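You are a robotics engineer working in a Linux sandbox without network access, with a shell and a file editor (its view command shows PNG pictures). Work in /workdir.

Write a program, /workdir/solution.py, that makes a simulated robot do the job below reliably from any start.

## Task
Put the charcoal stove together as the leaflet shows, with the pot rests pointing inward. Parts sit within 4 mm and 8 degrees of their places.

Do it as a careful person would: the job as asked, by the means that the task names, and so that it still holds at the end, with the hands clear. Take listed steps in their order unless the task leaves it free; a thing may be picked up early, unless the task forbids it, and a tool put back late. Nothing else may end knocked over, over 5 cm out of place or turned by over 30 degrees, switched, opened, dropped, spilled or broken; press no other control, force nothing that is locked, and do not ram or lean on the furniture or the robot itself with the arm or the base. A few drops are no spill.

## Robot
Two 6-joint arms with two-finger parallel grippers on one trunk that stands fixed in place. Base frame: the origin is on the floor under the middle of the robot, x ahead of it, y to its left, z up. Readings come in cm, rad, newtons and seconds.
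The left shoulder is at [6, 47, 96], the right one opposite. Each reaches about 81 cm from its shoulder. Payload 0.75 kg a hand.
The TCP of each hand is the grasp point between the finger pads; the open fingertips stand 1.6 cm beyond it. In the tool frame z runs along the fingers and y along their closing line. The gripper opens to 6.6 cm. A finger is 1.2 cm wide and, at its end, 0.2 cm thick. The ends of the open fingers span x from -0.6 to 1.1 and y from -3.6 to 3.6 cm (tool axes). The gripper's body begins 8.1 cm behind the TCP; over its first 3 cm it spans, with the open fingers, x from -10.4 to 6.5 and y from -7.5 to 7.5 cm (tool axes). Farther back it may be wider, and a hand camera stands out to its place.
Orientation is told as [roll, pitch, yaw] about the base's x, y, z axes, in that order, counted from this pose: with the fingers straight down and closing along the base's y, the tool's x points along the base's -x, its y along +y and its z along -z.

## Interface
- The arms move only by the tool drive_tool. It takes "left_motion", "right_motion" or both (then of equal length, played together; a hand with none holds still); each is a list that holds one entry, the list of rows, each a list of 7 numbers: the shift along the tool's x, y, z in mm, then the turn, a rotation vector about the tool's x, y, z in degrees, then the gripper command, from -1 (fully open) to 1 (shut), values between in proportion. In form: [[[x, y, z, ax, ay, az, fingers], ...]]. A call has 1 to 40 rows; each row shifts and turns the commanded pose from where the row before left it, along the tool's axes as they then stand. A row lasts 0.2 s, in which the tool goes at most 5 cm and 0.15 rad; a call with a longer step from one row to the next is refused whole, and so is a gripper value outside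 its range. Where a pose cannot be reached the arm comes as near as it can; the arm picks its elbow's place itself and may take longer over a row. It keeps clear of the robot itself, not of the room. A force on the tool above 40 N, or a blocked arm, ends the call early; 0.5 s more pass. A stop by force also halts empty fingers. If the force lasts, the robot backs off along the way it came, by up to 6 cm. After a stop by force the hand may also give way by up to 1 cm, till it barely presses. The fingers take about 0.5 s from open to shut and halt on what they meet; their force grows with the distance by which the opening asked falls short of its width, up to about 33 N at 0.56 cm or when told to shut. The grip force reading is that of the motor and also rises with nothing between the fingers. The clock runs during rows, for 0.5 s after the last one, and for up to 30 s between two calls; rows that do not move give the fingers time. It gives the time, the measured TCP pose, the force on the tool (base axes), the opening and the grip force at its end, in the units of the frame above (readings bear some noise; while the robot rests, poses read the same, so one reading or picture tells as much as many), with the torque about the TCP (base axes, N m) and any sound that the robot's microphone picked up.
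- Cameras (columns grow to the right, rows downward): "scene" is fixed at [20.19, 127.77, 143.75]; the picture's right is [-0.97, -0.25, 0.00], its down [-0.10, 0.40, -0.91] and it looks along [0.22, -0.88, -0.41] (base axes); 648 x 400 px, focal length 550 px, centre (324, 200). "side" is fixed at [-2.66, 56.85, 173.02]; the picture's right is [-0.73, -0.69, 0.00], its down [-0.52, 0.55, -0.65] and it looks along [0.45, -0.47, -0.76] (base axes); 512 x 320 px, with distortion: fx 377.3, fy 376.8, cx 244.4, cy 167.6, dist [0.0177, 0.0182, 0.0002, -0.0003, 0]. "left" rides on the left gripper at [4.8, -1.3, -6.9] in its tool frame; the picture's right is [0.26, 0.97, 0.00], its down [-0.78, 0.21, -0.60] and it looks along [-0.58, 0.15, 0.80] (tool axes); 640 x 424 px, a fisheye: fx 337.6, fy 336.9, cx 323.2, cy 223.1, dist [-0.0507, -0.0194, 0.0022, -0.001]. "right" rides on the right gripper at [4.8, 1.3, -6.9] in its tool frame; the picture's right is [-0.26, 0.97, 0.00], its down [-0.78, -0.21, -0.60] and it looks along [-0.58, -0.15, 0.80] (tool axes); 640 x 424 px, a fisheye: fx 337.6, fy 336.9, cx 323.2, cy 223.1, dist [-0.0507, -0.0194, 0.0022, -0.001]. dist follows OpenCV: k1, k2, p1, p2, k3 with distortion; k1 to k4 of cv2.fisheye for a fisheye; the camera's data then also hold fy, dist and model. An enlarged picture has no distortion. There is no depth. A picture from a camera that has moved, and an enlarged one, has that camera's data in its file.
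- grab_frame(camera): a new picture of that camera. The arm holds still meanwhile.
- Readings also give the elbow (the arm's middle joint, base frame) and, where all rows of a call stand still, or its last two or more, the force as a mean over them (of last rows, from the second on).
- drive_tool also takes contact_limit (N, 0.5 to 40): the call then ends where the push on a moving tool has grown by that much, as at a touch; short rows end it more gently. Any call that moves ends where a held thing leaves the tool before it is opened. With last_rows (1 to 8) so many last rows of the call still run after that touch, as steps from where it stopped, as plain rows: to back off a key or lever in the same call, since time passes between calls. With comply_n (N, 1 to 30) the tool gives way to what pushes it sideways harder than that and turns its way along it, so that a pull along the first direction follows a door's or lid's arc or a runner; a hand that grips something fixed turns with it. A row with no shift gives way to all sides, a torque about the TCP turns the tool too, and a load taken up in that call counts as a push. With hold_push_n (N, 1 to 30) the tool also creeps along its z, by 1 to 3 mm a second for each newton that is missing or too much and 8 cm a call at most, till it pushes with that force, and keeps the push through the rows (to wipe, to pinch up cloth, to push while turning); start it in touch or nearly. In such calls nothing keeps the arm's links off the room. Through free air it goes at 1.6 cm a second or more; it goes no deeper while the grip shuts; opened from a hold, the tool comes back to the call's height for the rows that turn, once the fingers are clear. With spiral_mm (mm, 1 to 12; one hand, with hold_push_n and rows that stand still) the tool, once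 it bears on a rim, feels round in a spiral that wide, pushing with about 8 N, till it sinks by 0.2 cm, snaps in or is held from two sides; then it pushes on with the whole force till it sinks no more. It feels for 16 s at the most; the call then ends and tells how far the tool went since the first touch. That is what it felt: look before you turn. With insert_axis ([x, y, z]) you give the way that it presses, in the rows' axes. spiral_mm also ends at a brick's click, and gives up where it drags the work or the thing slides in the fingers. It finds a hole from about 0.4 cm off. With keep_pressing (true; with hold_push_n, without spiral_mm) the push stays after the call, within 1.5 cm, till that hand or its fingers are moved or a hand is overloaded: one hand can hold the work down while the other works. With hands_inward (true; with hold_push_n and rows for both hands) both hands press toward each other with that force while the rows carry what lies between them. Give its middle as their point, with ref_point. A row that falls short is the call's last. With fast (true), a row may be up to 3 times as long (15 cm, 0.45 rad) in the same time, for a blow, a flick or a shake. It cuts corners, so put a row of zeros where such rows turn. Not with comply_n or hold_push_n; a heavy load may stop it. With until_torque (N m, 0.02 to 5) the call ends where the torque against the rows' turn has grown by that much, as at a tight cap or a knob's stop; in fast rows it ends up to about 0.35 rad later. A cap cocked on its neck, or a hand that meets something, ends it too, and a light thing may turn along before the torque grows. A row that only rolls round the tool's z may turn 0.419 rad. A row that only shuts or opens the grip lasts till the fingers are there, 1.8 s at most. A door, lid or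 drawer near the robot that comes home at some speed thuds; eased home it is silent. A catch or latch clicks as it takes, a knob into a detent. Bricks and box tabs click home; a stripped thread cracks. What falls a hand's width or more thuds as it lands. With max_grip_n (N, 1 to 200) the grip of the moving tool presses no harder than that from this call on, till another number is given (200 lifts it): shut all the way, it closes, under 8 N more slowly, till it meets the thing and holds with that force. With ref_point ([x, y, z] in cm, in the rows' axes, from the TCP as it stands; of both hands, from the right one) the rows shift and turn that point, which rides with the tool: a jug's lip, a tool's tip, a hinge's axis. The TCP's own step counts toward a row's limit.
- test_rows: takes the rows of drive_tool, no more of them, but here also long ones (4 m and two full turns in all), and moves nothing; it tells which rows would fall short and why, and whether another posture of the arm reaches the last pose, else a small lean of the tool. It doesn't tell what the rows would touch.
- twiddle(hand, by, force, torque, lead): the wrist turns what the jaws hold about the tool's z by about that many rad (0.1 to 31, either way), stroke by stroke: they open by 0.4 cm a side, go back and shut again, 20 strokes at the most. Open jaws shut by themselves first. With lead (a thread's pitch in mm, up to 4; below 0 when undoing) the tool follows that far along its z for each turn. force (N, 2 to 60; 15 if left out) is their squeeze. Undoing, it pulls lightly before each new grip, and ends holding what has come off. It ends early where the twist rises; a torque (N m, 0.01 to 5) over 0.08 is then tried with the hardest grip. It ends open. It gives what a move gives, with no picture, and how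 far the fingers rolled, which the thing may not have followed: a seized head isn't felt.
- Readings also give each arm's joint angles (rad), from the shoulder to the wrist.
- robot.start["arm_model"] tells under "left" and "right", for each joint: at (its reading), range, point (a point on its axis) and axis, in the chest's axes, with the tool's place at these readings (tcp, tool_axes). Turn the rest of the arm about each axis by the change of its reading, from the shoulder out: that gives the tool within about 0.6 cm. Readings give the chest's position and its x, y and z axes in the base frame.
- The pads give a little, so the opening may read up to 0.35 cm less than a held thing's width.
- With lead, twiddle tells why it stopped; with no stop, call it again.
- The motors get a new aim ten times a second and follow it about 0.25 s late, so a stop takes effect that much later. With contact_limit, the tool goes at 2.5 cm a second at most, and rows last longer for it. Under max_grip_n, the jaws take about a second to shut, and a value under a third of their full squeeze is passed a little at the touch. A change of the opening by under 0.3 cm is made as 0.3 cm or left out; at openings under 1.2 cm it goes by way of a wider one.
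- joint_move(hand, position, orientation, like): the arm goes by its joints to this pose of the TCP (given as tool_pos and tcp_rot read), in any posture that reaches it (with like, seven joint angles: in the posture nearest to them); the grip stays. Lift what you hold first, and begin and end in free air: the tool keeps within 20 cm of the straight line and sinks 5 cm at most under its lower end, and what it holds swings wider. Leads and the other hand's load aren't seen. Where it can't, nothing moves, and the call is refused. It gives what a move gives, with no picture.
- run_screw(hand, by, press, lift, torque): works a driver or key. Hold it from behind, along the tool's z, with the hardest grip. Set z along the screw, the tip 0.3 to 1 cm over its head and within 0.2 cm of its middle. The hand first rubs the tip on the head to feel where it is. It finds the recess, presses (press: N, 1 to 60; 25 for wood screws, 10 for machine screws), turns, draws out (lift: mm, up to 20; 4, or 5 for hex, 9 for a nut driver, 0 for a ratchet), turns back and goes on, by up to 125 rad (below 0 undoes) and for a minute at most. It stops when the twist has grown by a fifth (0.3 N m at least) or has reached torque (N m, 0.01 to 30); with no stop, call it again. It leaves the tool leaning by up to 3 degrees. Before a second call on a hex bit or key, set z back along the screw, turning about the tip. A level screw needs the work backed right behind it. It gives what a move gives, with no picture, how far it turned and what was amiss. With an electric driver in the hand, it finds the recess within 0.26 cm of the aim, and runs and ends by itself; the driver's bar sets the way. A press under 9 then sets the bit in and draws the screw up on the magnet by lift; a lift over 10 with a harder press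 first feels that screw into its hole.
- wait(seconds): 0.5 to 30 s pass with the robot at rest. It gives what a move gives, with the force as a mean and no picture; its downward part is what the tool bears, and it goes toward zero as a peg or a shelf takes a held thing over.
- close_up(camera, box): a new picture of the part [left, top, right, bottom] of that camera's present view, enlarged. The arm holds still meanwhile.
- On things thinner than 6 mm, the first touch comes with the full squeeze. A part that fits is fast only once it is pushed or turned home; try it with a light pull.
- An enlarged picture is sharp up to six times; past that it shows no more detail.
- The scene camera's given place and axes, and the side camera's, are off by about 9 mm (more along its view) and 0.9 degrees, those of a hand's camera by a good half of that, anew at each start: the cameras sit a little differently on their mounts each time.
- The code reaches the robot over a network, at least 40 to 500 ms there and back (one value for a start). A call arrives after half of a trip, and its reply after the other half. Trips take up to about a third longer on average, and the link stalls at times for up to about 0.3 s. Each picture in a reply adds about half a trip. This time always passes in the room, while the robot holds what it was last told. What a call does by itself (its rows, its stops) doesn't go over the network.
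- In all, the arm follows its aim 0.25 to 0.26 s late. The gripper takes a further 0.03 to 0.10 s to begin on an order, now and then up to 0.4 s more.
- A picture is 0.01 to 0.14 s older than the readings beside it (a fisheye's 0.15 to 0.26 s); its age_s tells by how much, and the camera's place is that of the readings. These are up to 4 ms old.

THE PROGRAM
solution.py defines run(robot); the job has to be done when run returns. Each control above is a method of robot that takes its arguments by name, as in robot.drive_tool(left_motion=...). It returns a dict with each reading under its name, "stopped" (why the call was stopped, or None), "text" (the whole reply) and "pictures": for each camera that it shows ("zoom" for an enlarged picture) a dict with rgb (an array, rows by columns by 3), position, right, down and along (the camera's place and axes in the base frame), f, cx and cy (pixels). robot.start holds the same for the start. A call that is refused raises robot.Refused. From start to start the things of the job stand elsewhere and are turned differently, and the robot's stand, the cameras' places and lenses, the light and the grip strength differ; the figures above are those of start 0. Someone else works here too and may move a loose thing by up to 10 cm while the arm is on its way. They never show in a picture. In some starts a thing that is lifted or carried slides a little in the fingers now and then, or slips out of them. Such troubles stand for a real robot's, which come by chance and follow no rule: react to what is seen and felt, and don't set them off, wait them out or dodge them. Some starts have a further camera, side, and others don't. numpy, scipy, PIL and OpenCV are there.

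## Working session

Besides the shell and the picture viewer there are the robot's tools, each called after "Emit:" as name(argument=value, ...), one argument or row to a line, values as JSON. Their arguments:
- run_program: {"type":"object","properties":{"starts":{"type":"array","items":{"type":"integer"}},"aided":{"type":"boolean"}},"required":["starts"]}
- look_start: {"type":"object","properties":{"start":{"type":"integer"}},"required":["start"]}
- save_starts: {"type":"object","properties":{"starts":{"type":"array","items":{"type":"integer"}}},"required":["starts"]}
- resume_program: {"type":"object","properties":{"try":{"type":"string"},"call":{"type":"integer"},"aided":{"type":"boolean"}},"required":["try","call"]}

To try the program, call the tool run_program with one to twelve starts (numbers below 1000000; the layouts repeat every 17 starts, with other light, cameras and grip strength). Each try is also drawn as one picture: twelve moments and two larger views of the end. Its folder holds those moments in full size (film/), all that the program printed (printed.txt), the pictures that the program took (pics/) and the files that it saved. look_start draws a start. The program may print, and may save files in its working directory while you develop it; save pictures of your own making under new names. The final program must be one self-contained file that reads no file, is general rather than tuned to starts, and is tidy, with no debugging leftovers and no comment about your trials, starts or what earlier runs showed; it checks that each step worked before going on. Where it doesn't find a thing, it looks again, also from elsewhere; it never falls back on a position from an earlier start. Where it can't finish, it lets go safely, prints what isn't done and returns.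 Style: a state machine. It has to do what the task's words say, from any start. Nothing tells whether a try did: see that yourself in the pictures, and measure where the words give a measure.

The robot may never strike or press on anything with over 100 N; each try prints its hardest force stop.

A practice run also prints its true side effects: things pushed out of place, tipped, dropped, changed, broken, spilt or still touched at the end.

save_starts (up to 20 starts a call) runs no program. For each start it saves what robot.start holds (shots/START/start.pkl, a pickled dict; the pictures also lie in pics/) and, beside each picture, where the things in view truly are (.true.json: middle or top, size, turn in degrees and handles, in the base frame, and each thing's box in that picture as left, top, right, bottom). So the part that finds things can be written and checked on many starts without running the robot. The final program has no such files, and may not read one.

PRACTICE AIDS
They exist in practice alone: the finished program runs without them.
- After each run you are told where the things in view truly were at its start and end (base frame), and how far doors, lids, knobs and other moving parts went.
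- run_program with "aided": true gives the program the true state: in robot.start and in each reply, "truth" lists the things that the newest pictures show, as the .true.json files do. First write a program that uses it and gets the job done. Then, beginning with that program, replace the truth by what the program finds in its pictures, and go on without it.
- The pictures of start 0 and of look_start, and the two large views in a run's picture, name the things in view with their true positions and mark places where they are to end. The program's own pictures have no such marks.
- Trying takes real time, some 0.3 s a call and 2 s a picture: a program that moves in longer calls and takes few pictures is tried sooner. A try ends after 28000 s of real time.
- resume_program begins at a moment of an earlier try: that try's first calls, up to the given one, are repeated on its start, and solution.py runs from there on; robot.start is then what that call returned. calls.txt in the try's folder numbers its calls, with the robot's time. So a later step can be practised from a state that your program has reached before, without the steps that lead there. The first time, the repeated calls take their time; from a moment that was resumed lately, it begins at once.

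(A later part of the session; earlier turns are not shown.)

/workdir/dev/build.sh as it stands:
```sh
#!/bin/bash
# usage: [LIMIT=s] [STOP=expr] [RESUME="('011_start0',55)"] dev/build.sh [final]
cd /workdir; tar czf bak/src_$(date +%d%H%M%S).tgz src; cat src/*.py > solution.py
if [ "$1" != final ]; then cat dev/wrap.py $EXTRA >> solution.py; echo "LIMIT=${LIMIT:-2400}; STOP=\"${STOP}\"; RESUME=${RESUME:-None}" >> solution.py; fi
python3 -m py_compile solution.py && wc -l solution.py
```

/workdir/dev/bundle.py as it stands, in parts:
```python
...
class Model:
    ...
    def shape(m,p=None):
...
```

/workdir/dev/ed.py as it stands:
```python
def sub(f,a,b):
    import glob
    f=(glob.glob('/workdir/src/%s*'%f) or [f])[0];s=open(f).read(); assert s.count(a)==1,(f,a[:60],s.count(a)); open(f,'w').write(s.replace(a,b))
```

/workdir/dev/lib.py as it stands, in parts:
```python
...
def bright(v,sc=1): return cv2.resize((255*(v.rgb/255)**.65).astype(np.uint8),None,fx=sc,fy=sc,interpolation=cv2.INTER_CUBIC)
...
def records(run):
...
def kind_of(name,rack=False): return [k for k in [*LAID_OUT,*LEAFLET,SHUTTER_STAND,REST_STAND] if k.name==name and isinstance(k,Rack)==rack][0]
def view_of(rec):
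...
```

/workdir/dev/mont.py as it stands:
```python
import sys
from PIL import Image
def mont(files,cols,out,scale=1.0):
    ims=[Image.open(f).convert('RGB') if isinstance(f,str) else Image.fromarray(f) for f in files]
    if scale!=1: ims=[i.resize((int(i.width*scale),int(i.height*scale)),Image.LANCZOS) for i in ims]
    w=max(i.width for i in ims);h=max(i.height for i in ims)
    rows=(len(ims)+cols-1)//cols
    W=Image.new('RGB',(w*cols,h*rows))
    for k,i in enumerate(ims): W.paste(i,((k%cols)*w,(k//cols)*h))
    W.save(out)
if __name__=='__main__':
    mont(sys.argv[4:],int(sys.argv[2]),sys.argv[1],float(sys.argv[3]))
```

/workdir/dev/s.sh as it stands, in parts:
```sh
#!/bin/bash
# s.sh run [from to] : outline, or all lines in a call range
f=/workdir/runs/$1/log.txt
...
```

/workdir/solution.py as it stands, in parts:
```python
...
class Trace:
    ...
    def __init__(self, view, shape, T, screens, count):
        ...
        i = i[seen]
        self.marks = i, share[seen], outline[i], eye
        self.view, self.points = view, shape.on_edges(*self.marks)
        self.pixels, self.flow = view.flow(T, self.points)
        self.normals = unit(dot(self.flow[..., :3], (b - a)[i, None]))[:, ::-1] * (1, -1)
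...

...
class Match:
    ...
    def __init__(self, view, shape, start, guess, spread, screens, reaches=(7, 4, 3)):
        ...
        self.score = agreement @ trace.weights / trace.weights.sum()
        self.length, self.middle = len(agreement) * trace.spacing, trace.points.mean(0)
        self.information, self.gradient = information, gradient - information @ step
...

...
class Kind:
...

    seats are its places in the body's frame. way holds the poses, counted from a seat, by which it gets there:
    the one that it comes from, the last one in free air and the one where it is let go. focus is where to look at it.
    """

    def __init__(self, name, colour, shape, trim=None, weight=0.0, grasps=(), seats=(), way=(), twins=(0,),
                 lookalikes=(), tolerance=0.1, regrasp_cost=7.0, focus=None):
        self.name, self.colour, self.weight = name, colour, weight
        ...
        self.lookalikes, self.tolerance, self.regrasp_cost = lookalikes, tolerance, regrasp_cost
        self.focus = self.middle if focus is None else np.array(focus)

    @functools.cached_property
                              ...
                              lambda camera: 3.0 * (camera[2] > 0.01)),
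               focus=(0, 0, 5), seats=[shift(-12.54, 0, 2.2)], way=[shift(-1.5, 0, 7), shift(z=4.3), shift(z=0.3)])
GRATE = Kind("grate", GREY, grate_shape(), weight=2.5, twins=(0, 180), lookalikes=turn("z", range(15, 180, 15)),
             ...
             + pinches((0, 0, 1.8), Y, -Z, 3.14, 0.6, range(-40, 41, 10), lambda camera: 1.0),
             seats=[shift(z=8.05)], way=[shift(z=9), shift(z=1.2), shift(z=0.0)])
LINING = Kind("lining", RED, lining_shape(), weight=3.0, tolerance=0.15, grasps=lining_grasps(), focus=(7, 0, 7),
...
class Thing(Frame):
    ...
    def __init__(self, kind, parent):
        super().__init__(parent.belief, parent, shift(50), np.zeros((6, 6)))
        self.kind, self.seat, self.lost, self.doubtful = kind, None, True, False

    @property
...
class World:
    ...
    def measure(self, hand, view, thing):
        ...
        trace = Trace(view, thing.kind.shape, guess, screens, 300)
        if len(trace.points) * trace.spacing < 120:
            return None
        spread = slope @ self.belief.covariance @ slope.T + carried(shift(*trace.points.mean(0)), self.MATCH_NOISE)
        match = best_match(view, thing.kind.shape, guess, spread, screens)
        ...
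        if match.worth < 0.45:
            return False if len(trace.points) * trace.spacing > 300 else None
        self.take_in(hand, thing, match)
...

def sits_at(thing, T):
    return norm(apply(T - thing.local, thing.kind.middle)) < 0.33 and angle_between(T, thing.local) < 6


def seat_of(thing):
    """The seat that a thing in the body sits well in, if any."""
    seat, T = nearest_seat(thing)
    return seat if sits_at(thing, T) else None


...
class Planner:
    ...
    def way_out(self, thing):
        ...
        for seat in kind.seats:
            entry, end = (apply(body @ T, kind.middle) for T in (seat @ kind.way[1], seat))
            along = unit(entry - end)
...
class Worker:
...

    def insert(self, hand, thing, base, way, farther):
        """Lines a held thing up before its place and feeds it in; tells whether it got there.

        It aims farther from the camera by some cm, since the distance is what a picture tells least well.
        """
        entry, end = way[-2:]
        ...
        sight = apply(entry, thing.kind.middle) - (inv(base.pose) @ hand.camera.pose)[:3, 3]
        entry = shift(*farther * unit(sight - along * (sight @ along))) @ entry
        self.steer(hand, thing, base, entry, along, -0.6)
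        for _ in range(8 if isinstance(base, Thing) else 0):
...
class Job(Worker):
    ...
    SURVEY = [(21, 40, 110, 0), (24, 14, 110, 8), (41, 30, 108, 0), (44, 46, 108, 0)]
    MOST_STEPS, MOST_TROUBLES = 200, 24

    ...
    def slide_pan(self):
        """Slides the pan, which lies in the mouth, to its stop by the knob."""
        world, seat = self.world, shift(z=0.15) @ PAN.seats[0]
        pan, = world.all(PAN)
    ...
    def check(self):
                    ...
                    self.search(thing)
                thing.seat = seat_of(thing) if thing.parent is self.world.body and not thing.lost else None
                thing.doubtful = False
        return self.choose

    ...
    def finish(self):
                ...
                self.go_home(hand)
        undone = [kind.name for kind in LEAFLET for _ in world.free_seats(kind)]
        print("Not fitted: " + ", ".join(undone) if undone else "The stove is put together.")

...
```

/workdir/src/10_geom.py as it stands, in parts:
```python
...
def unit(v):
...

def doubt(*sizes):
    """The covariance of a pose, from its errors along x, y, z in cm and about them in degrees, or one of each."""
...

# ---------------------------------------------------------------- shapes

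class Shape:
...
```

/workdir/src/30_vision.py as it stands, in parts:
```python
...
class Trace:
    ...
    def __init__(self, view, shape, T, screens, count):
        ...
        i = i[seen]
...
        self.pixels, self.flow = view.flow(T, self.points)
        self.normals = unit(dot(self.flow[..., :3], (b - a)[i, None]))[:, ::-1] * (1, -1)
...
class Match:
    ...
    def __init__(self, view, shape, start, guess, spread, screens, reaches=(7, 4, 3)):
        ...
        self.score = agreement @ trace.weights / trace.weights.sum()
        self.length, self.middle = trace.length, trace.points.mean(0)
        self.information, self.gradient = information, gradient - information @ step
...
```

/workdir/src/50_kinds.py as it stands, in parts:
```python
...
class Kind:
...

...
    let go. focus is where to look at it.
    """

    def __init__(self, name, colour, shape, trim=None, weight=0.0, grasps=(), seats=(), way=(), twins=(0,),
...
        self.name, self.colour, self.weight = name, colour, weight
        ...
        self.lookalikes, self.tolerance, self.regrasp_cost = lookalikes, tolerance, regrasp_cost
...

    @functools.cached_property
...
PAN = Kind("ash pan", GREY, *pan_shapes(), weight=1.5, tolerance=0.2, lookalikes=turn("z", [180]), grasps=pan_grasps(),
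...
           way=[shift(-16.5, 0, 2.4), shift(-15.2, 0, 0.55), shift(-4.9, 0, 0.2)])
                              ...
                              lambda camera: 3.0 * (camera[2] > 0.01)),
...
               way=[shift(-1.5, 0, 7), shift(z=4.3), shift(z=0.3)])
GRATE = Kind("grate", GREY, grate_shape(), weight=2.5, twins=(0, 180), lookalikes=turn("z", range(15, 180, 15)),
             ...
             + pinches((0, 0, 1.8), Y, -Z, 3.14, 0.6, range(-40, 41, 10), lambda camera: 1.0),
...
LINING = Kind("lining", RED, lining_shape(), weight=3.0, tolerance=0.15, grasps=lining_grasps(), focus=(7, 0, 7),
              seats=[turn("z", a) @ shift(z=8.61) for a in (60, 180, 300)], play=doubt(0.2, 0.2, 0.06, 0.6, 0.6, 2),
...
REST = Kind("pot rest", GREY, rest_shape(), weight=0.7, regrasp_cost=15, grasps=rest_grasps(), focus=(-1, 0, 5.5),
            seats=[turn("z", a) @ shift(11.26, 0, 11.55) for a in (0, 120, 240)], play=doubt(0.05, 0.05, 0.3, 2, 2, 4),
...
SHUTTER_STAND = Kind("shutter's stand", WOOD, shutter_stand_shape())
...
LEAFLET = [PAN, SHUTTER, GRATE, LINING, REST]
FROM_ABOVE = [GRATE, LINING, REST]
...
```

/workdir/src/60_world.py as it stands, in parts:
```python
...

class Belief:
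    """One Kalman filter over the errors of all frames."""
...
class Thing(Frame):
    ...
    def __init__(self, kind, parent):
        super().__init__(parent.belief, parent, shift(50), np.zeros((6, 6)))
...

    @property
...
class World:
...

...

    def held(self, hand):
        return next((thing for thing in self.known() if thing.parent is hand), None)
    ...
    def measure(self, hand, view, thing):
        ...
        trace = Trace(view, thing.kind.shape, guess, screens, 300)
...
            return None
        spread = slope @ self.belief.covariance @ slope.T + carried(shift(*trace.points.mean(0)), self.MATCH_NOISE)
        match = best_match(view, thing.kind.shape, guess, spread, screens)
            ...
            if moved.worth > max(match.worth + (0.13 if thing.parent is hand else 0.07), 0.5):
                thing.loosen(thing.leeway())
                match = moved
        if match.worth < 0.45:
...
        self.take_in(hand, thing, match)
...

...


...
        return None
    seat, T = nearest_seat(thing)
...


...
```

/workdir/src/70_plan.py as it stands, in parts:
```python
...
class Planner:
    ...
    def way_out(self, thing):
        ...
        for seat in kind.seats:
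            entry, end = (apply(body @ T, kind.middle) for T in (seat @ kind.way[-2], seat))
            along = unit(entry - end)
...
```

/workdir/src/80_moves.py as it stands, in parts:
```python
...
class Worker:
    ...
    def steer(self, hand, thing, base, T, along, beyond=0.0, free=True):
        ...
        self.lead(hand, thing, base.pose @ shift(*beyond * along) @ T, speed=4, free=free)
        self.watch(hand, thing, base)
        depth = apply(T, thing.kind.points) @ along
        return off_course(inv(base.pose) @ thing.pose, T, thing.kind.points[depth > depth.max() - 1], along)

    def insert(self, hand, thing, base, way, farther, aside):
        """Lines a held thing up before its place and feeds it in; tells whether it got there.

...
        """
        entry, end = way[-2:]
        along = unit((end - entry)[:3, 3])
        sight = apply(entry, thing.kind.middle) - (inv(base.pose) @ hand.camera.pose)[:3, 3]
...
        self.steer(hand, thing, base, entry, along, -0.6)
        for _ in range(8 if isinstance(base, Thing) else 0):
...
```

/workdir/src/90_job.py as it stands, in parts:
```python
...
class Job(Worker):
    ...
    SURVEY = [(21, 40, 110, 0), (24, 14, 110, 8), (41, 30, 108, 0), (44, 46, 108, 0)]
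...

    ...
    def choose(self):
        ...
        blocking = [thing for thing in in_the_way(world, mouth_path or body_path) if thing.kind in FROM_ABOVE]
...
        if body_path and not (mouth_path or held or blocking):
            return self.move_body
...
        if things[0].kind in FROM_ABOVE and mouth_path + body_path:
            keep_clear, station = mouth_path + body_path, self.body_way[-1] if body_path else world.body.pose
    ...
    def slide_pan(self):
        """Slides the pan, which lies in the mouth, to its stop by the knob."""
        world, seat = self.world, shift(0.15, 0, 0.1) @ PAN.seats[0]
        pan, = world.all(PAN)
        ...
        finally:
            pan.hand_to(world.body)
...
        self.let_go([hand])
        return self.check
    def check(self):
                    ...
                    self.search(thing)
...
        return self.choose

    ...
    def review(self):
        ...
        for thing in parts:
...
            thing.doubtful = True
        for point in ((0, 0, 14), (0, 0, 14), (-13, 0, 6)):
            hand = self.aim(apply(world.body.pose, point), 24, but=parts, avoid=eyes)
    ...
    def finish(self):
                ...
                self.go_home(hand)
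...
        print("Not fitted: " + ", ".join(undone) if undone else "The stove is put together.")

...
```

View /workdir/pics/a.png

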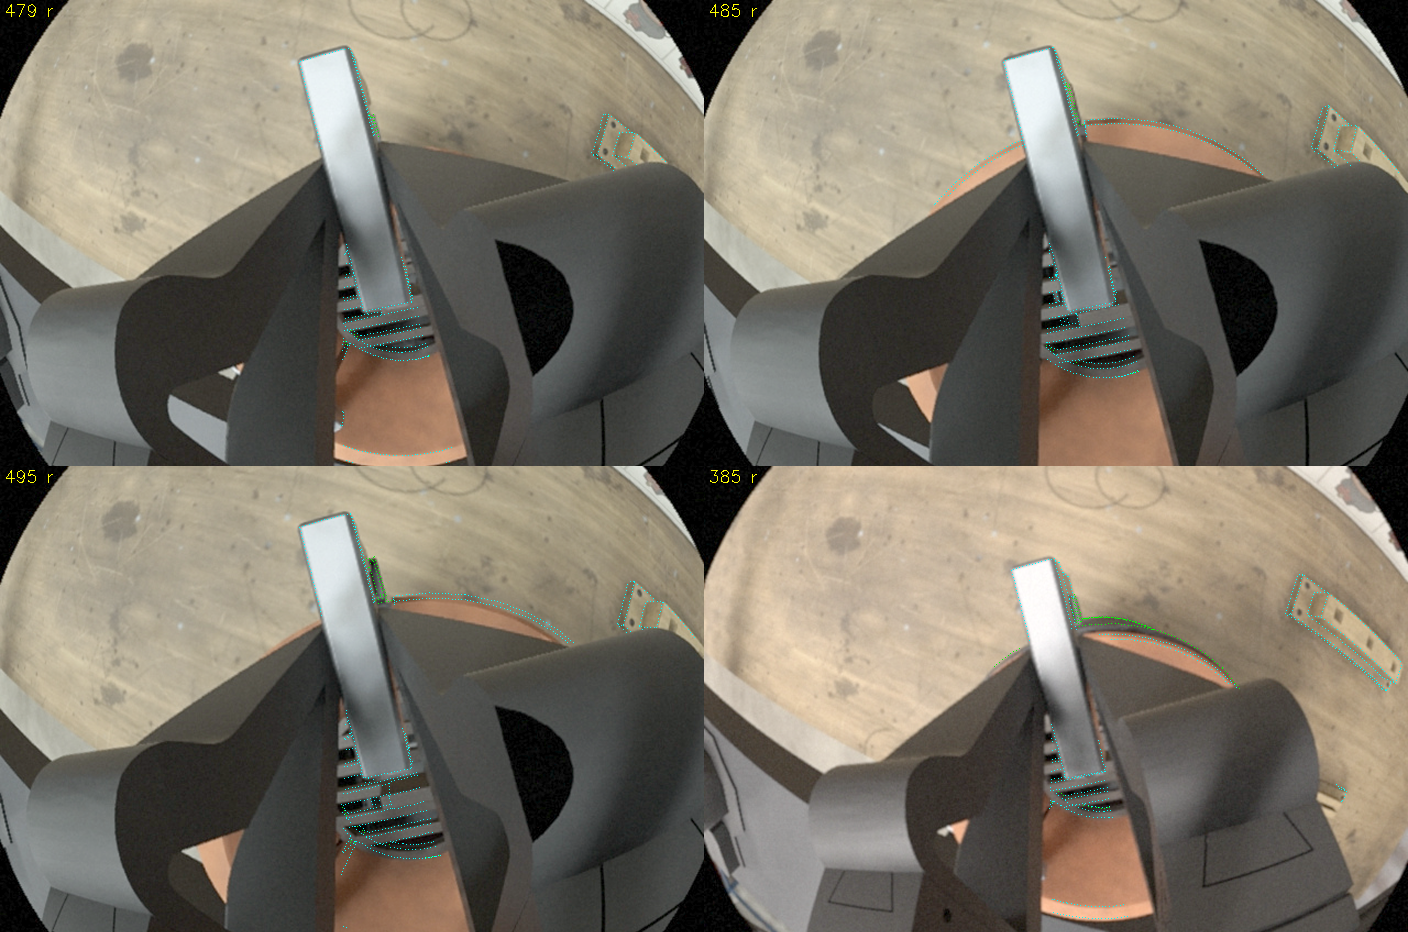

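```bash
cd /workdir/dev; cat > /tmp/e.py <<'E'
from ed import sub
sub('50','''    seats are its places in the body's frame. way holds the poses, counted from a seat, by which it gets there:
    the one that it comes from, the last one in free air and the one where it is let go. focus is where to look at it.
''','''    seats are its places in the body's frame, and play tells how it can lie there. way holds the poses, counted from
    a seat, by which it gets there: some from which the seat shows, the last one in free air and the one where it is
    let go. focus is where to look at it.
''')
sub('50','''lookalikes=(), tolerance=0.1, regrasp_cost=7.0, focus=None):''','''lookalikes=(), tolerance=0.1, regrasp_cost=7.0, focus=None, play=None):''')
sub('50','''        self.focus = self.middle if focus is None else np.array(focus)
''','''        self.focus, self.play = self.middle if focus is None else np.array(focus), play
''')
sub('50','''focus=(-8, 0, 2), seats=[shift(-5.6, 0, 2.2)],''','''focus=(-8, 0, 2), seats=[shift(-5.6, 0, 2.2)], play=doubt(0.3, 0.15, 0.05, 0.5, 0.5, 2),''')
sub('50','''               focus=(0, 0, 5), seats=[shift(-12.54, 0, 2.2)], way=[''','''               focus=(0, 0, 5), seats=[shift(-12.54, 0, 2.2)], play=doubt(0.08, 0.15, 0.3, 1, 2.5, 1.5),
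               way=[''')
sub('50','''seats=[shift(z=8.05)], way=[shift(z=9), shift(z=1.2), shift(z=0.0)])''','''seats=[shift(z=8.05)], play=doubt(0.2, 0.2, 0.05, 0.6, 0.6, 4), way=[shift(z=9), shift(z=1.2), shift()])''')
sub('50','''for a in (60, 180, 300)],
              way=[shift(z=10), shift(z=8.3), shift(z=0.8)])''','''for a in (60, 180, 300)], play=doubt(0.2, 0.2, 0.06, 0.6, 0.6, 2),
              way=[shift(1.8, 0, 10), shift(1.8, 0, 8.3), shift(0.15, 0, 0.8)])''')
sub('50','''for a in (0, 120, 240)],
            way=[shift(0.8, 0, 7), shift(z=3.5), shift(z=0.3)])''','''for a in (0, 120, 240)], play=doubt(0.05, 0.05, 0.3, 2, 2, 4),
            way=[shift(-4, 0, 7), shift(-1, 1.3, 6), shift(0, -1.3, 5.2), shift(z=3.5), shift(z=0.3)])''')
s=open('/workdir/src/60_world.py').read();a=s.index('def doubt(');b=s.index('class Belief')
open('/workdir/src/60_world.py','w').write(s[:a]+s[b:])
sub('10','''# ---------------------------------------------------------------- shapes
''',s[a:b]+'''# ---------------------------------------------------------------- shapes
''')
sub('70','seat @ kind.way[1], seat','seat @ kind.way[-2], seat')
sub('60','''        if len(trace.points) * trace.spacing < 120:
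            return None
''','''        if trace.length < 120:
            return None
''')
sub('60','''            return False if len(trace.points) * trace.spacing > 300 else None''','''            return False if trace.length > max(300, 35 * thing.kind.radius) else None''')
sub('30','''        self.marks = i, share[seen], outline[i], eye
        self.view, self.points = view, shape.on_edges(*self.marks)
''','''        self.view, self.points = view, shape.on_edges(i, share[seen], outline[i], eye)
        self.length = len(i) * self.spacing
''')
sub('30','''len(agreement) * trace.spacing, trace.points.mean(0)''','''trace.length, trace.points.mean(0)''')
sub('60','''def sits_at(thing, T):
    return norm(apply(T - thing.local, thing.kind.middle)) < 0.33 and angle_between(T, thing.local) < 6


def seat_of(thing):
    """The seat that a thing in the body sits well in, if any."""
    seat, T = nearest_seat(thing)
    return seat if sits_at(thing, T) else None
''','''def sits_at(thing, T, leniency=1):
    offset = apply(inv(T) @ thing.local, thing.kind.middle) - thing.kind.middle
    return abs(offset).max() < 0.33 * leniency and angle_between(T, thing.local) < 6 * leniency


def seat_of(thing, leniency=1):
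    """The seat that a thing sits well in, if any."""
    if thing.lost or getattr(thing.parent, "kind", None) is not BODY:
        return None
    seat, T = nearest_seat(thing)
    return seat if sits_at(thing, T, leniency) else None
''')
sub('60','''        self.kind, self.seat, self.lost, self.doubtful = kind, None, True, False
''','''        self.kind, self.seat, self.lost, self.doubtful, self.fittings = kind, None, True, False, 0
''')
sub('60','''    def held(self, hand):''','''    def locked(self, thing):
        """Whether a part in the body is kept there by a later one."""
        return any(other.seat is not None for other in self.all(LOCKED_BY.get(thing.kind)))

    def held(self, hand):''')
sub('50','''FROM_ABOVE = [GRATE, LINING, REST]
''','''FROM_ABOVE = [GRATE, LINING, REST]
LOCKED_BY = {PAN: SHUTTER, GRATE: LINING, LINING: REST}
''')
sub('90','''                thing.seat = seat_of(thing) if thing.parent is self.world.body and not thing.lost else None
                thing.doubtful = False
''','''                past_mending = self.world.locked(thing) or thing.fittings >= self.MOST_FITTINGS
                thing.seat, thing.doubtful = seat_of(thing, 3 if past_mending else 1), False
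''')
sub('90','MOST_STEPS, MOST_TROUBLES = 200, 24','MOST_STEPS, MOST_TROUBLES, MOST_FITTINGS = 250, 24, 4')
sub('90','''        if body_path and not (mouth_path or held or blocking):
            return self.move_body
        things, keep_clear, station = held or blocking[:1] or world.loose(kind), [], None
''','''        astray = [thing for thing in world.loose(kind) if thing.parent is world.body]
        if body_path and not (mouth_path or held or blocking):
            return self.move_body
        things, keep_clear, station = held or astray[:1] or blocking[:1] or world.loose(kind), [], None
''')
sub('90','''        self.watch(hand, thing, base)
        if not any(self.insert(hand, thing, base, way, farther) for farther in (0, -0.12, 0.12, 0, -0.25, 0.25)):
            raise Trouble("the %s doesn't go in" % thing.kind.name)
        fall = thing.kind.way[-1][2, 3] if base is self.world.body and self.plan is not self.way_back else 0
        thing.hand_to(base)
        thing.put(base, shift(z=-fall) @ way[-1], thing.leeway())
        thing.doubtful = True
''','''        self.watch(hand, thing, base)
        for T in way[1:-2]:
            self.lead(hand, thing, base.pose @ T)
            self.watch(hand, thing, base)
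        if not any(self.insert(hand, thing, base, way, *offset) for offset in self.AIMS):
            raise Trouble("the %s doesn't go in" % thing.kind.name)
        thing.hand_to(base)
        if base is self.world.body and self.plan is not self.way_back:
            thing.put(base, shift(z=-thing.kind.way[-1][2, 3]) @ way[-1], thing.kind.play)
            thing.fittings += 1
        else:
            thing.put(base, way[-1], thing.leeway())
        thing.doubtful = True
''')
sub('90','''    MOST_STEPS, MOST''','''    AIMS = [(0, 0), (-0.15, 0), (0.15, 0), (0, 0.2), (0, -0.2), (-0.35, 0), (0.35, 0)]
    MOST_STEPS, MOST''')
sub('80','''way, farther):''','''way, farther, aside):''')
sub('80','''        It aims farther from the camera by some cm, since the distance is what a picture tells least well.
''','''        Its aim is off by some cm, farther from the camera and aside, to make up for what the pictures get wrong.
''')
sub('80','''        entry = shift(*farther * unit(sight - along * (sight @ along))) @ entry
''','''        across = unit(np.cross(along, sight))
        entry = shift(*farther * np.cross(across, along) + aside * across) @ entry
''')
sub('90','''            pan.hand_to(world.body)
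            pan.loosen(pan.leeway())
            pan.doubtful = True
''','''            pan.hand_to(world.body)
            pan.put(world.body, shift(min((pan.local - PAN.seats[0])[0, 3], 0)) @ PAN.seats[0], PAN.play)
            pan.doubtful, pan.fittings = True, pan.fittings + 1
''')
sub('90','''self.world, shift(z=0.15) @ PAN.seats[0]''','''self.world, shift(0.15, 0, 0.1) @ PAN.seats[0]''')
sub('90','''            thing.loosen(thing.leeway())
            thing.doubtful = True
        for point''','''            thing.loosen(thing.kind.play / 4)
            thing.doubtful = True
        for point''')
sub('90','''        undone = [kind.name for kind in LEAFLET for _ in world.free_seats(kind)]
''','''        undone = [kind.name for kind in LEAFLET for seat in range(len(kind.seats))
                  if seat not in map(seat_of, world.all(kind))]
''')
E
PYTHONPATH=. python3 /tmp/e.py && python3 judge.py 019_start9 022_start3 022_start8 022_start17 022_start18 022_start15 019_start1; grep -n "marks" *.py | head -3; timeout 500 python3 p_plan.py 0 8 | cut -c1-400
```

```text
019_start9 577 p0(0 1 0|1 0) s0(1 -2 0|0 0) g0(0 0 0|0 0) l0(0 0 0|0 0) l1(0 0 0|-1 0) l2(-1 2 0|1 0) r0(-1 1 0|0 2) r2(1 0 0|0 2) r1(0 0 0|0 2) body tilt 0
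022_start3 491 p0(0 0 0|1 0) s0(2 -1 0|0 0) g0(0 0 0|0 0) l2(2 1 0|1 0) l1(2 1 0|0 0) l0(0 -2 0|0 0) r1(1 -1 0|0 2) r2(1 0 0|0 2) r0(0 1 0|0 2) body tilt 0
022_start8 697 p0(0 -2 0|0 0) s0(0 1 0|0 0) g0(1 1 0|0 0) l1(1 -1 0|-1 0) l2(-2 -1 0|-2 0) l0(-1 -1 0|1 0) r1(0 0 0|0 2) r0(0 -1 0|0 2) r2(-1 1 0|0 2) body tilt 0
022_start17 541 p0(1 0 0|0 0) s0(1 1 0|0 0) g0(0 -1 0|0 0) l2(-2 1 0|-1 0) l1(1 0 0|-1 0) l0(-1 -1 0|0 0) r1(1 -1 0|0 2) r2(0 0 0|0 3) r0(0 0 0|0 2) body tilt 0
022_start18 428 p0(0 -1 0|-1 0) s0(1 1 0|0 0) g0(0 2 0|0 0) l0(-1 -1 0|0 0) l1(1 2 0|-1 0) l2(-2 0 0|0 0) r2(1 1 0|0 2) r1(1 -1 0|0 2) r0(0 0 0|0 2) body tilt 0
022_start15 155 p0(0 1 0|1 0) body tilt 0
019_start1 450 p0(0 -2 0|0 0) s0(0 0 0|0 0) g0(1 1 0|0 0) l0(-1 -1 0|1 0) l1(3 -1 0|0 0) l2(3 -3 73|1 3) body tilt 0
bundle.py:47:            A=t.across;B=np.stack([dot(A[:,:3],(s.on_edges(*t.marks)-t.points)/1e-3) for s in Ss],1);bel=inv(carried(shift(*t.points.mean(0)),prior))
0 pR0 sR1 B(42,-6,54)7 gL1 lL2 lL7 lL7 rR1 rR1 rR8 4s
8 gR7*(55,-54) pR14*(34,-14) pR0 sR1 B(36,-4,36)1 gR0 lL2 lL4 lL14*(36,46) lL7 rR0 rR0 rR2 6s
```

```bash
cd /workdir; cat > dev/x_drop.py <<'E'

def _drops(J):
    W = J.world; rnd = np.random.default_rng(int(W.body.pose[0, 3] * 100))
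    for x in W.all(SHUTTER) + W.all(REST) + W.all(GRATE) + W.all(LINING)[:2]:
        try:
            c = J.planner.pick_costs(x)
            if np.isinf(c.min()): continue
            i, k = divmod(c.argmin(), c.shape[1]); h = W.hands[i]
            J.plan = Plan(0, x, h, x.kind.grasps[k], x.kind.widths[k], W.bench, way_down(x.local))
            J.pick()
            f = rnd.choice([0.0, .15, .3, .5, .7, .9]) + rnd.uniform(0, .1)
            d = apply(W.body.pose @ x.kind.seats[-1] @ x.kind.way[0], x.kind.middle) - x.middle
            J.travel(h, h.joints(shift(*d * (f, f, min(1, 2 * f))) @ h.pose))
            J.rig.set_fingers({h.arm: h.arm.opening + 0.8}); h.arm.load = 0.
            x.hand_to(W.bench); x.lost = True; eyes = []; p = np.r_[x.middle[:2], 77.]
            LOG('DROP', x.kind.name, '%.2f' % f, x.middle); pickle.dump((SPY.n, 'drop', x.kind.name, x.pose, W.bench.pose), _rec)
            for _ in range(3):
                h = J.aim(p, 28, avoid=eyes); eyes.append(h.camera.pose[:3, 3]); W.look(h, W.known())
        except J.mishaps as e: LOG('TROUBLE', e); J.trouble = e; J.recover()
Job.choose = _drops
E
LIMIT=1200 EXTRA=dev/x_drop.py dev/build.sh
```

```text
2095 solution.py
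```

Emit:
run_program(
  starts=[19,20,21,23,24,27],
  aided=true,
)

```text
start 19: the program ran to its end; ended at 331 s after 178 calls; force stops 0; side effects: none; picture: runs/023_start19/film.png
truly, at the start (base frame, cm): ash pan middle [36.7, -26.6, 75.2], turned -77.0 degrees; air shutter middle [42.0, -40.0, 78.9], turned -90.0 degrees; cast grate middle [38.2, 13.1, 75.2], turned -49.0 degrees; clay lining middle [64.2, 14.3, 77.8], turned -88.0 degrees; clay lining middle [61.5, 34.3, 77.8], turned 72.0 degrees; clay lining middle [37.8, 36.0, 77.8], turned -1.0 degrees; pot rest middle [58.4, -29.0, 78.5], turned 0.0 degrees; pot rest middle [58.4, -35.0, 78.5], turned 0.0 degrees; pot rest middle [58.4, -41.0, 78.5], turned 0.0 degrees; stove body middle [58.5, -5.0, 81.3], turned -90.0 degrees
truly, at the end (base frame, cm): ash pan middle [36.9, -26.2, 75.2], turned -74.0 degrees; air shutter middle [38.9, -26.8, 75.9], turned -111.0 degrees; cast grate middle [40.0, 11.8, 75.2], turned -49.0 degrees; clay lining middle [64.2, 14.3, 77.8], turned -88.0 degrees; clay lining middle [61.6, 34.2, 77.8], turned 72.0 degrees; clay lining middle [44.1, 34.2, 76.0], turned -7.0 degrees; pot rest middle [29.5, -17.8, 77.0], turned 166.0 degrees; pot rest middle [58.4, -35.1, 78.5], turned 0.0 degrees; pot rest middle [53.1, -34.4, 74.6], turned -35.0 degrees
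Not fitted: ash pan, shutter, grate, lining, lining, lining, pot rest, pot rest, pot rest

start 20: the program ran to its end; ended at 328 s after 181 calls; force stops 0; side effects: st grate on the floor; st grate was dropped, not set down; st lining2 was dropped, not set down; st rest0 was dropped, not set down; picture: runs/023_start20/film.png
truly, at the start (base frame, cm): ash pan middle [38.6, -24.8, 75.2], turned -88.0 degrees; air shutter middle [37.0, -40.0, 78.9], turned -90.0 degrees; cast grate middle [31.4, 0.7, 75.2], turned -154.0 degrees; clay lining middle [61.6, 21.3, 77.8], turned -65.0 degrees; clay lining middle [46.4, 32.2, 77.8], turned -176.0 degrees; clay lining middle [32.3, 27.2, 77.8], turned -33.0 degrees; pot rest middle [53.4, -29.0, 78.5], turned 0.0 degrees; pot rest middle [53.4, -35.0, 78.5], turned 0.0 degrees; pot rest middle [53.4, -41.0, 78.5], turned 0.0 degrees; stove body middle [53.5, -5.0, 81.3], turned -90.0 degrees
truly, at the end (base frame, cm): ash pan middle [38.6, -25.0, 75.2], turned -86.0 degrees; air shutter middle [37.0, -40.1, 78.9], turned -90.0 degrees; cast grate middle [46.1, -28.8, 1.3], turned 54.0 degrees; clay lining middle [61.6, 21.3, 77.8], turned -65.0 degrees; clay lining middle [46.5, 31.9, 77.8], turned -176.0 degrees; clay lining middle [41.6, 6.4, 76.0], turned -55.0 degrees; pot rest middle [30.7, -26.2, 74.6], turned -165.0 degrees; pot rest middle [49.7, -32.9, 77.2], turned 82.0 degrees; pot rest middle [42.2, -13.4, 75.7], turned -85.0 degrees
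Not fitted: ash pan, shutter, grate, lining, lining, lining, pot rest, pot rest, pot rest

start 21: the program ran to its end; ended at 277 s after 178 calls; force stops 0; side effects: none; picture: runs/023_start21/film.png
truly, at the start (base frame, cm): ash pan middle [38.6, -22.0, 75.2], turned -105.0 degrees; air shutter middle [37.0, -35.0, 78.9], turned -90.0 degrees; cast grate middle [35.0, 22.4, 75.2], turned 177.0 degrees; clay lining middle [60.6, 22.7, 77.8], turned -67.0 degrees; clay lining middle [55.0, 39.2, 77.8], turned 134.0 degrees; clay lining middle [35.0, 39.8, 77.8], turned -20.0 degrees; pot rest middle [53.4, -24.0, 78.5], turned 0.0 degrees; pot rest middle [53.4, -30.0, 78.5], turned 0.0 degrees; pot rest middle [53.4, -36.0, 78.5], turned 0.0 degrees; stove body middle [53.5, 0.0, 81.3], turned -90.0 degrees
truly, at the end (base frame, cm): ash pan middle [38.7, -21.9, 75.2], turned -104.0 degrees; air shutter middle [37.0, -35.1, 78.9], turned -90.0 degrees; cast grate middle [42.4, 13.8, 75.2], turned 179.0 degrees; clay lining middle [60.6, 22.7, 77.8], turned -67.0 degrees; clay lining middle [52.0, 42.3, 76.0], turned 132.0 degrees; clay lining middle [37.1, 12.8, 77.1], turned 0.0 degrees; pot rest middle [33.7, -11.2, 77.2], turned 170.0 degrees; pot rest middle [51.5, -13.2, 77.0], turned -36.0 degrees; pot rest middle [44.6, -24.2, 76.1], turned 144.0 degrees
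Not fitted: ash pan, shutter, grate, lining, lining, lining, pot rest, pot rest, pot rest

start 23: the program ran to its end; ended at 292 s after 160 calls; force stops 0; side effects: none; picture: runs/023_start23/film.png
truly, at the start (base frame, cm): ash pan middle [37.6, -17.1, 75.2], turned -73.0 degrees; air shutter middle [37.0, -30.0, 78.9], turned -90.0 degrees; cast grate middle [31.2, 3.9, 75.2], turned 137.0 degrees; clay lining middle [56.3, 30.9, 77.8], turned -86.0 degrees; clay lining middle [57.4, 47.9, 77.8], turned 34.0 degrees; clay lining middle [35.1, 38.8, 77.8], turned -167.0 degrees; pot rest middle [53.4, -19.0, 78.5], turned 0.0 degrees; pot rest middle [53.4, -25.0, 78.5], turned 0.0 degrees; pot rest middle [53.4, -31.0, 78.5], turned 0.0 degrees; stove body middle [53.5, 5.0, 81.3], turned -90.0 degrees
truly, at the end (base frame, cm): ash pan middle [37.6, -17.1, 75.2], turned -73.0 degrees; air shutter middle [39.9, -29.3, 76.3], turned -85.0 degrees; cast grate middle [31.2, 3.9, 75.2], turned 137.0 degrees; clay lining middle [54.0, 30.0, 76.0], turned -78.0 degrees; clay lining middle [60.9, 52.6, 76.0], turned 44.0 degrees; clay lining middle [35.1, 38.8, 77.8], turned -167.0 degrees; pot rest middle [47.4, -9.1, 74.6], turned 44.0 degrees; pot rest middle [32.6, -1.1, 75.2], turned -174.0 degrees; pot rest middle [49.2, -28.9, 74.6], turned 165.0 degrees
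Not fitted: ash pan, shutter, grate, lining, lining, lining, pot rest, pot rest, pot rest

start 24: the program ran to its end; ended at 274 s after 184 calls; force stops 0; side effects: none; picture: runs/023_start24/film.png
truly, at the start (base frame, cm): ash pan middle [33.5, -21.0, 75.2], turned -79.0 degrees; air shutter middle [37.0, -35.0, 78.9], turned -90.0 degrees; cast grate middle [32.8, 7.2, 75.2], turned -97.0 degrees; clay lining middle [52.4, 21.3, 77.8], turned -103.0 degrees; clay lining middle [49.9, 46.1, 77.8], turned 138.0 degrees; clay lining middle [31.0, 26.1, 77.8], turned -4.0 degrees; pot rest middle [53.4, -24.0, 78.5], turned 0.0 degrees; pot rest middle [53.4, -30.0, 78.5], turned 0.0 degrees; pot rest middle [53.4, -36.0, 78.5], turned 0.0 degrees; stove body middle [53.5, 0.0, 81.3], turned -90.0 degrees
truly, at the end (base frame, cm): ash pan middle [33.2, -21.4, 75.2], turned -78.0 degrees; air shutter middle [32.7, -4.2, 74.5], turned -76.0 degrees; cast grate middle [43.2, 9.5, 78.1], turned -113.0 degrees; clay lining middle [52.4, 21.3, 77.8], turned -103.0 degrees; clay lining middle [49.8, 46.2, 77.8], turned 138.0 degrees; clay lining middle [36.7, 27.8, 76.0], turned -1.0 degrees; pot rest middle [31.4, -14.9, 74.6], turned 165.0 degrees; pot rest middle [30.5, -22.8, 77.6], turned 102.0 degrees; pot rest middle [45.8, -37.2, 77.2], turned 174.0 degrees; stove body middle [54.6, -0.9, 81.3], turned -90.0 degrees
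Not fitted: ash pan, shutter, grate, lining, lining, lining, pot rest, pot rest, pot rest

start 27: the program ran to its end; ended at 342 s after 184 calls; force stops 0; side effects: none; picture: runs/023_start27/film.png
truly, at the start (base frame, cm): ash pan middle [34.0, -16.4, 75.2], turned -85.0 degrees; air shutter middle [37.0, -30.0, 78.9], turned -90.0 degrees; cast grate middle [30.5, 3.5, 75.2], turned -98.0 degrees; clay lining middle [60.5, 32.2, 77.8], turned -68.0 degrees; clay lining middle [45.6, 50.6, 77.8], turned 87.0 degrees; clay lining middle [38.9, 35.1, 77.8], turned -5.0 degrees; pot rest middle [53.4, -19.0, 78.5], turned 0.0 degrees; pot rest middle [53.4, -25.0, 78.5], turned 0.0 degrees; pot rest middle [53.4, -31.0, 78.5], turned 0.0 degrees; stove body middle [53.5, 5.0, 81.3], turned -90.0 degrees
truly, at the end (base frame, cm): ash pan middle [32.3, -16.2, 75.2], turned -85.0 degrees; air shutter middle [34.1, 15.6, 74.5], turned 141.0 degrees; cast grate middle [35.1, 3.5, 75.2], turned -99.0 degrees; clay lining middle [45.2, 16.8, 77.1], turned -54.0 degrees; clay lining middle [47.4, 52.5, 76.0], turned 83.0 degrees; clay lining middle [38.9, 35.1, 77.8], turned -5.0 degrees; pot rest middle [32.7, -10.6, 76.4], turned -158.0 degrees; pot rest middle [50.4, -16.8, 74.6], turned -137.0 degrees; pot rest middle [43.0, -20.9, 76.3], turned 169.0 degrees
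Not fitted: ash pan, shutter, grate, lining, lining, lining, pot rest, pot rest, pot rest
```

```bash
cd /workdir/dev; cat > d_set.py <<'E'
from lib import *
NM={'ash pan':'ash pan','shutter':'air shutter','grate':'cast grate','lining':'clay lining','pot rest':'pot rest'}
out=[]
for run in sorted(glob.glob('/workdir/runs/023_*')):
    run=run.split('/')[-1];R=records(run);ks=sorted(R)
    for n in ks:
        if 'drop' not in R[n]: continue
        name,T,bench=R[n]['drop'];vs=[k for k in ks if k>n and 'pic' in R[k]][:3]
        old=[t['centre'] for k in ks if k<n and 'pic' in R[k] for t in R[k]['pic'][2]]
        now=[t for k in vs for t in R[k]['pic'][2] if t['name']==NM[name]];m=apply(T,kind_of(name).middle)
        new=[t for t in now if norm(np.array(old)-t['centre'],axis=1).min()>.5] or now
        t=min(new,key=lambda t:norm((t['centre']-m)[:2]),default=None)
        out.append(dict(run=run,n=n,name=name,T=T,bench=bench,recs=[R[k] for k in vs],truth=t,all=now))
        print(len(out)-1,run[4:],n,name,m.round(),t and (t['centre'],t['tilt'],'%.1f'%norm((t['centre']-m)[:2])))
pickle.dump(out,open('drops.pkl','wb'))
ims=[]
for i,d in enumerate(out):
    if not d['truth']: continue
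    rec=d['recs'][0];v=view_of(rec);h,op,cam,T,_=rec['after'];u=v.project(apply(inv(T@cam),d['truth']['centre']));s=170 if d['name'] in('pot rest','shutter') else 300
    im=cv2.resize(cv2.getRectSubPix(bright(v),(s,s),tuple(map(float,np.clip(u,0,v.size)))),(200,200));cv2.putText(im,str(i),(3,15),0,.55,(255,255,0),2);ims.append(im)
mont(ims,7,'/workdir/pics/a.png')
E
timeout 300 python3 d_set.py; grep -a TROUBLE ../runs/023*/log.txt | cut -c1-150
```

```text
0 start19 47 shutter [ 43. -33.  85.] ([38.9, -26.8, 75.9], 100, '6.9')
1 start19 70 pot rest [ 58. -38.  85.] ([54.8, -39.5, 75.2], 102, '3.7')
2 start19 101 pot rest [ 52. -21.  89.] ([29.5, -17.8, 77.0], 90, '22.9')
3 start19 122 grate [40. 12. 81.] ([40.0, 11.8, 75.2], 0, '0.2')
4 start19 147 lining [39. 35. 83.] ([44.1, 34.2, 76.0], 71, '4.9')
5 start20 59 pot rest [ 52. -19.  96.] ([42.1, -13.3, 75.7], 89, '11.7')
6 start20 84 pot rest [ 53. -36.  83.] ([49.7, -32.9, 77.2], 180, '4.4')
7 start20 103 pot rest [ 53. -23.  92.] ([30.7, -26.2, 74.6], 89, '22.5')
8 start20 141 lining [38. 11. 85.] ([41.6, 6.4, 76.0], 71, '5.8')
9 start21 59 pot rest [ 53. -29.  88.] ([44.6, -24.2, 76.1], 72, '9.3')
10 start21 82 pot rest [ 52. -11.  96.] ([51.5, -13.2, 77.0], 90, '2.1')
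11 start21 109 pot rest [ 47. -13.  89.] ([33.7, -11.2, 77.2], 180, '13.0')
12 start21 131 grate [43. 14. 89.] ([42.4, 13.8, 75.2], 0, '0.4')
13 start21 152 lining [37. 12. 85.] ([37.1, 12.8, 77.1], 58, '0.4')
14 start23 44 shutter [ 37. -29.  83.] ([39.9, -29.3, 76.3], 116, '2.7')
15 start23 65 pot rest [ 54. -25.  87.] ([49.2, -28.9, 74.6], 89, '5.9')
16 start23 84 pot rest [44. -9. 86.] ([32.5, -0.8, 75.3], 103, '13.8')
17 start23 103 pot rest [ 49. -12.  89.] ([47.4, -9.1, 74.6], 89, '2.9')
18 start24 52 shutter [ 40. -10.  87.] ([32.4, -4.4, 74.5], 84, '9.1')
19 start24 77 pot rest [ 54. -35.  83.] ([45.8, -37.2, 77.2], 180, '8.8')
20 start24 104 pot rest [ 54. -21.  92.] ([30.5, -22.8, 77.6], 119, '23.2')
21 start24 125 pot rest [ 47. -14.  89.] ([31.4, -14.9, 74.6], 89, '15.8')
22 start24 147 grate [44.  8. 86.] ([43.2, 9.5, 78.1], 34, '2.0')
23 start27 44 shutter [ 38. -10.  87.] ([38.3, 14.6, 74.5], 84, '24.3')
24 start27 63 pot rest [ 53. -23.  89.] ([43.0, -21.0, 76.5], 128, '10.1')
25 start27 82 pot rest [ 53. -16.  92.] ([50.4, -16.8, 74.6], 89, '2.7')
26 start27 103 pot rest [43. -8. 87.] ([32.7, -10.6, 76.4], 126, '10.6')
27 start27 123 grate [34.  4. 84.] ([35.1, 3.5, 75.2], 0, '0.9')
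28 start27 146 lining [46. 49. 84.] ([47.4, 52.5, 76.0], 71, '4.3')
29 start27 176 lining [44. 17. 88.] ([45.2, 16.8, 77.1], 46, '1.1')
../runs/023_start19/log.txt:87 168s TROUBLE stopped in row 6 (right hand): the held thing left the tool; the commanded pose is now the measured one
../runs/023_start19/log.txt:87 168s TROUBLE stopped in row 6 (right hand): the held thing left the tool; the commanded pose is now the measured one
../runs/023_start19/log.txt:164 309s TROUBLE no free way for the left hand
../runs/023_start20/log.txt:43 93s TROUBLE stopped in row 6 (right hand): the held thing left the tool; the commanded pose is now the measured one
../runs/023_start20/log.txt:43 93s TROUBLE stopped in row 6 (right hand): the held thing left the tool; the commanded pose is now the measured one
../runs/023_start20/log.txt:120 222s TROUBLE no free way for the right hand
../runs/023_start20/log.txt:162 297s TROUBLE no free way for the left hand
../runs/023_start21/log.txt:45 89s TROUBLE stopped in row 6 (right hand): the held thing left the tool; the commanded pose is now the measured one
../runs/023_start21/log.txt:45 89s TROUBLE stopped in row 6 (right hand): the held thing left the tool; the commanded pose is now the measured one
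../runs/023_start21/log.txt:177 272s TROUBLE stopped in row 6 (left hand): the held thing left the tool; the commanded pose is now the measured one
../runs/023_start21/log.txt:177 272s TROUBLE stopped in row 6 (left hand): the held thing left the tool; the commanded pose is now the measured one
../runs/023_start23/log.txt:126 238s TROUBLE the fingers don't get round the grate
../runs/023_start23/log.txt:126 238s TROUBLE the fingers don't get round the grate
../runs/023_start23/log.txt:144 263s TROUBLE no free way for the left hand
../runs/023_start23/log.txt:157 286s TROUBLE no free way for the left hand
../runs/023_start23/log.txt:158 288s TROUBLE no free way for the left hand
../runs/023_start24/log.txt:170 255s TROUBLE no free way for the left hand
../runs/023_start24/log.txt:181 269s TROUBLE no free way for the left hand
../runs/023_start24/log.txt:182 271s TROUBLE no free way for the left hand
```

View /workdir/pics/a.png

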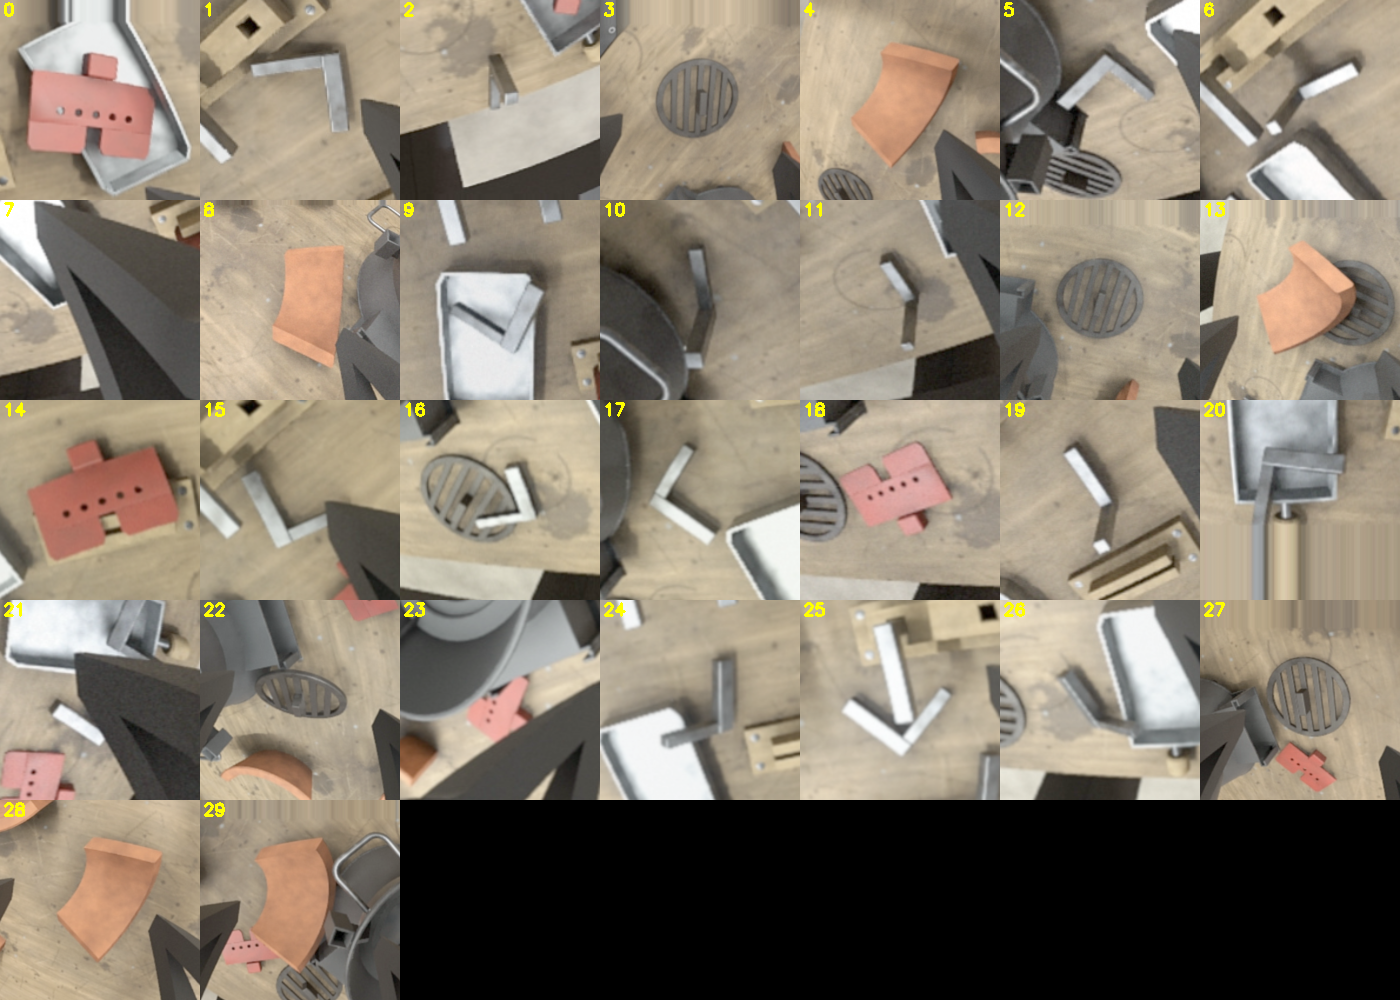

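```bash
cd /workdir; dev/s.sh 023_start20 40 43;  dev/s.sh 023_start21 43 45; dev/s.sh 023_start19 85 87; dev/s.sh 023_start23 112 126 | cut -c1-100 | head -24
```

```text
40 88s see r shutter True [.8] [.01 .01 0|0 -.2 .1] 
40 88s off beside .02 short -.05
41 90s fingers [('r', 0, 2.11, 30.1)]
42 92s !! drive_tool right [37.18, -39.88, 86.95] [.229, .066, 0, 2.175, -.007, .876, .251] stopped in row 6 (right hand): the held thing left the too
43 93s TROUBLE stopped in row 6 (right hand): the held thing left the tool; the commanded pose is now the measured one
43 93s TROUBLE stopped in row 6 (right hand): the held thing left the tool; the commanded pose is now the measured one
43 93s STATE recover 
43 93s STATE pick pot rest right to BENCH [-3. -6. 4.] cost 0 at [52.8 -42.6 78.6] tilt 13 [-1.2 . 6.9]
43 86s fingers [('r', 0, 2.11, 27.8)]
44 88s !! drive_tool right [36.74, -35.09, 86.83] [.414, .112, 0, 2.119, -.093, .913, -2.78] stopped in row 6 (right hand): the held thing left the to
45 89s TROUBLE stopped in row 6 (right hand): the held thing left the tool; the commanded pose is now the measured one
45 89s TROUBLE stopped in row 6 (right hand): the held thing left the tool; the commanded pose is now the measured one
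45 89s STATE recover 
45 89s STATE pick pot rest right to BENCH [-3. -6. 4.] cost 0 at [53.3 -36. 78.3] tilt 23 [-1.4 . 6.8]
85 165s fingers [('r', 0, 1.15, 21.2)]
86 167s !! drive_tool right [59.53, -35.23, 86.04] [.229, .641, 0, 1.304, -.04, .986, -2.882] stopped in row 6 (right hand): the held thing left the t
87 168s TROUBLE stopped in row 6 (right hand): the held thing left the tool; the commanded pose is now the measured one
87 168s TROUBLE stopped in row 6 (right hand): the held thing left the tool; the commanded pose is now the measured one
87 168s STATE recover 
87 168s STATE pick pot rest right to BENCH [-3. 6. 4.] cost 0 at [58.6 -29.4 78.4] tilt 3 [-1. . 7.]
112 221s fingers [('l', 3.4, 3.4, 0)]
113 226s move l [30.6 3.4 81.1] err [-.87 -.46 -.91] F [-2. 5. .]
114 226s see l grate True [.81] [.09 -.16 -.09|0 0 .2] 
115 228s move l [31.5 3.7 79.2] err [-.13 -.23 .25] F [. -. 2.]
116 228s see l grate True [.81] [-.01 -.05 -.01|0 0 0] 
116 228s off beside .24 short .25
117 231s move l [31.7 3.5 77.1] err [.1 -.31 .56] F [-1. 2. 11.]
118 231s see l grate True [.79] [0 -.03 .03|0 0 0] 
118 231s off beside .35 short .52
119 233s move l [31.7 3.5 77.1] err [.1 -.29 .53] F [-4. 3. 12.]
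120 233s see l grate True [.79] [0 0 0|0 0 0] 
120 233s off beside .34 short .52
121 235s move l [31.7 3.5 77.1] err [.11 -.3 .52] F [-2. 3. 14.]
122 235s see l grate True [.79] [.01 -.01 0|0 0 0] 
122 235s off beside .34 short .52
123 237s move l [31.7 3.5 77.1] err [.11 -.29 .52] F [-1. -. 17.]
124 237s see l grate True [.79] [.01 0 0|0 0 0] 
124 237s off beside .34 short .52
125 238s move l [31.7 3.5 77.1] err [.1 -.3 .52] F [1. -3. 17.]
126 238s see l grate True [.79] [0 0 0|0 0 0] 
126 238s off beside .35 short .52
126 238s TROUBLE the fingers don't get round the grate
126 238s TROUBLE the fingers don't get round the grate
126 238s STATE recover 
```

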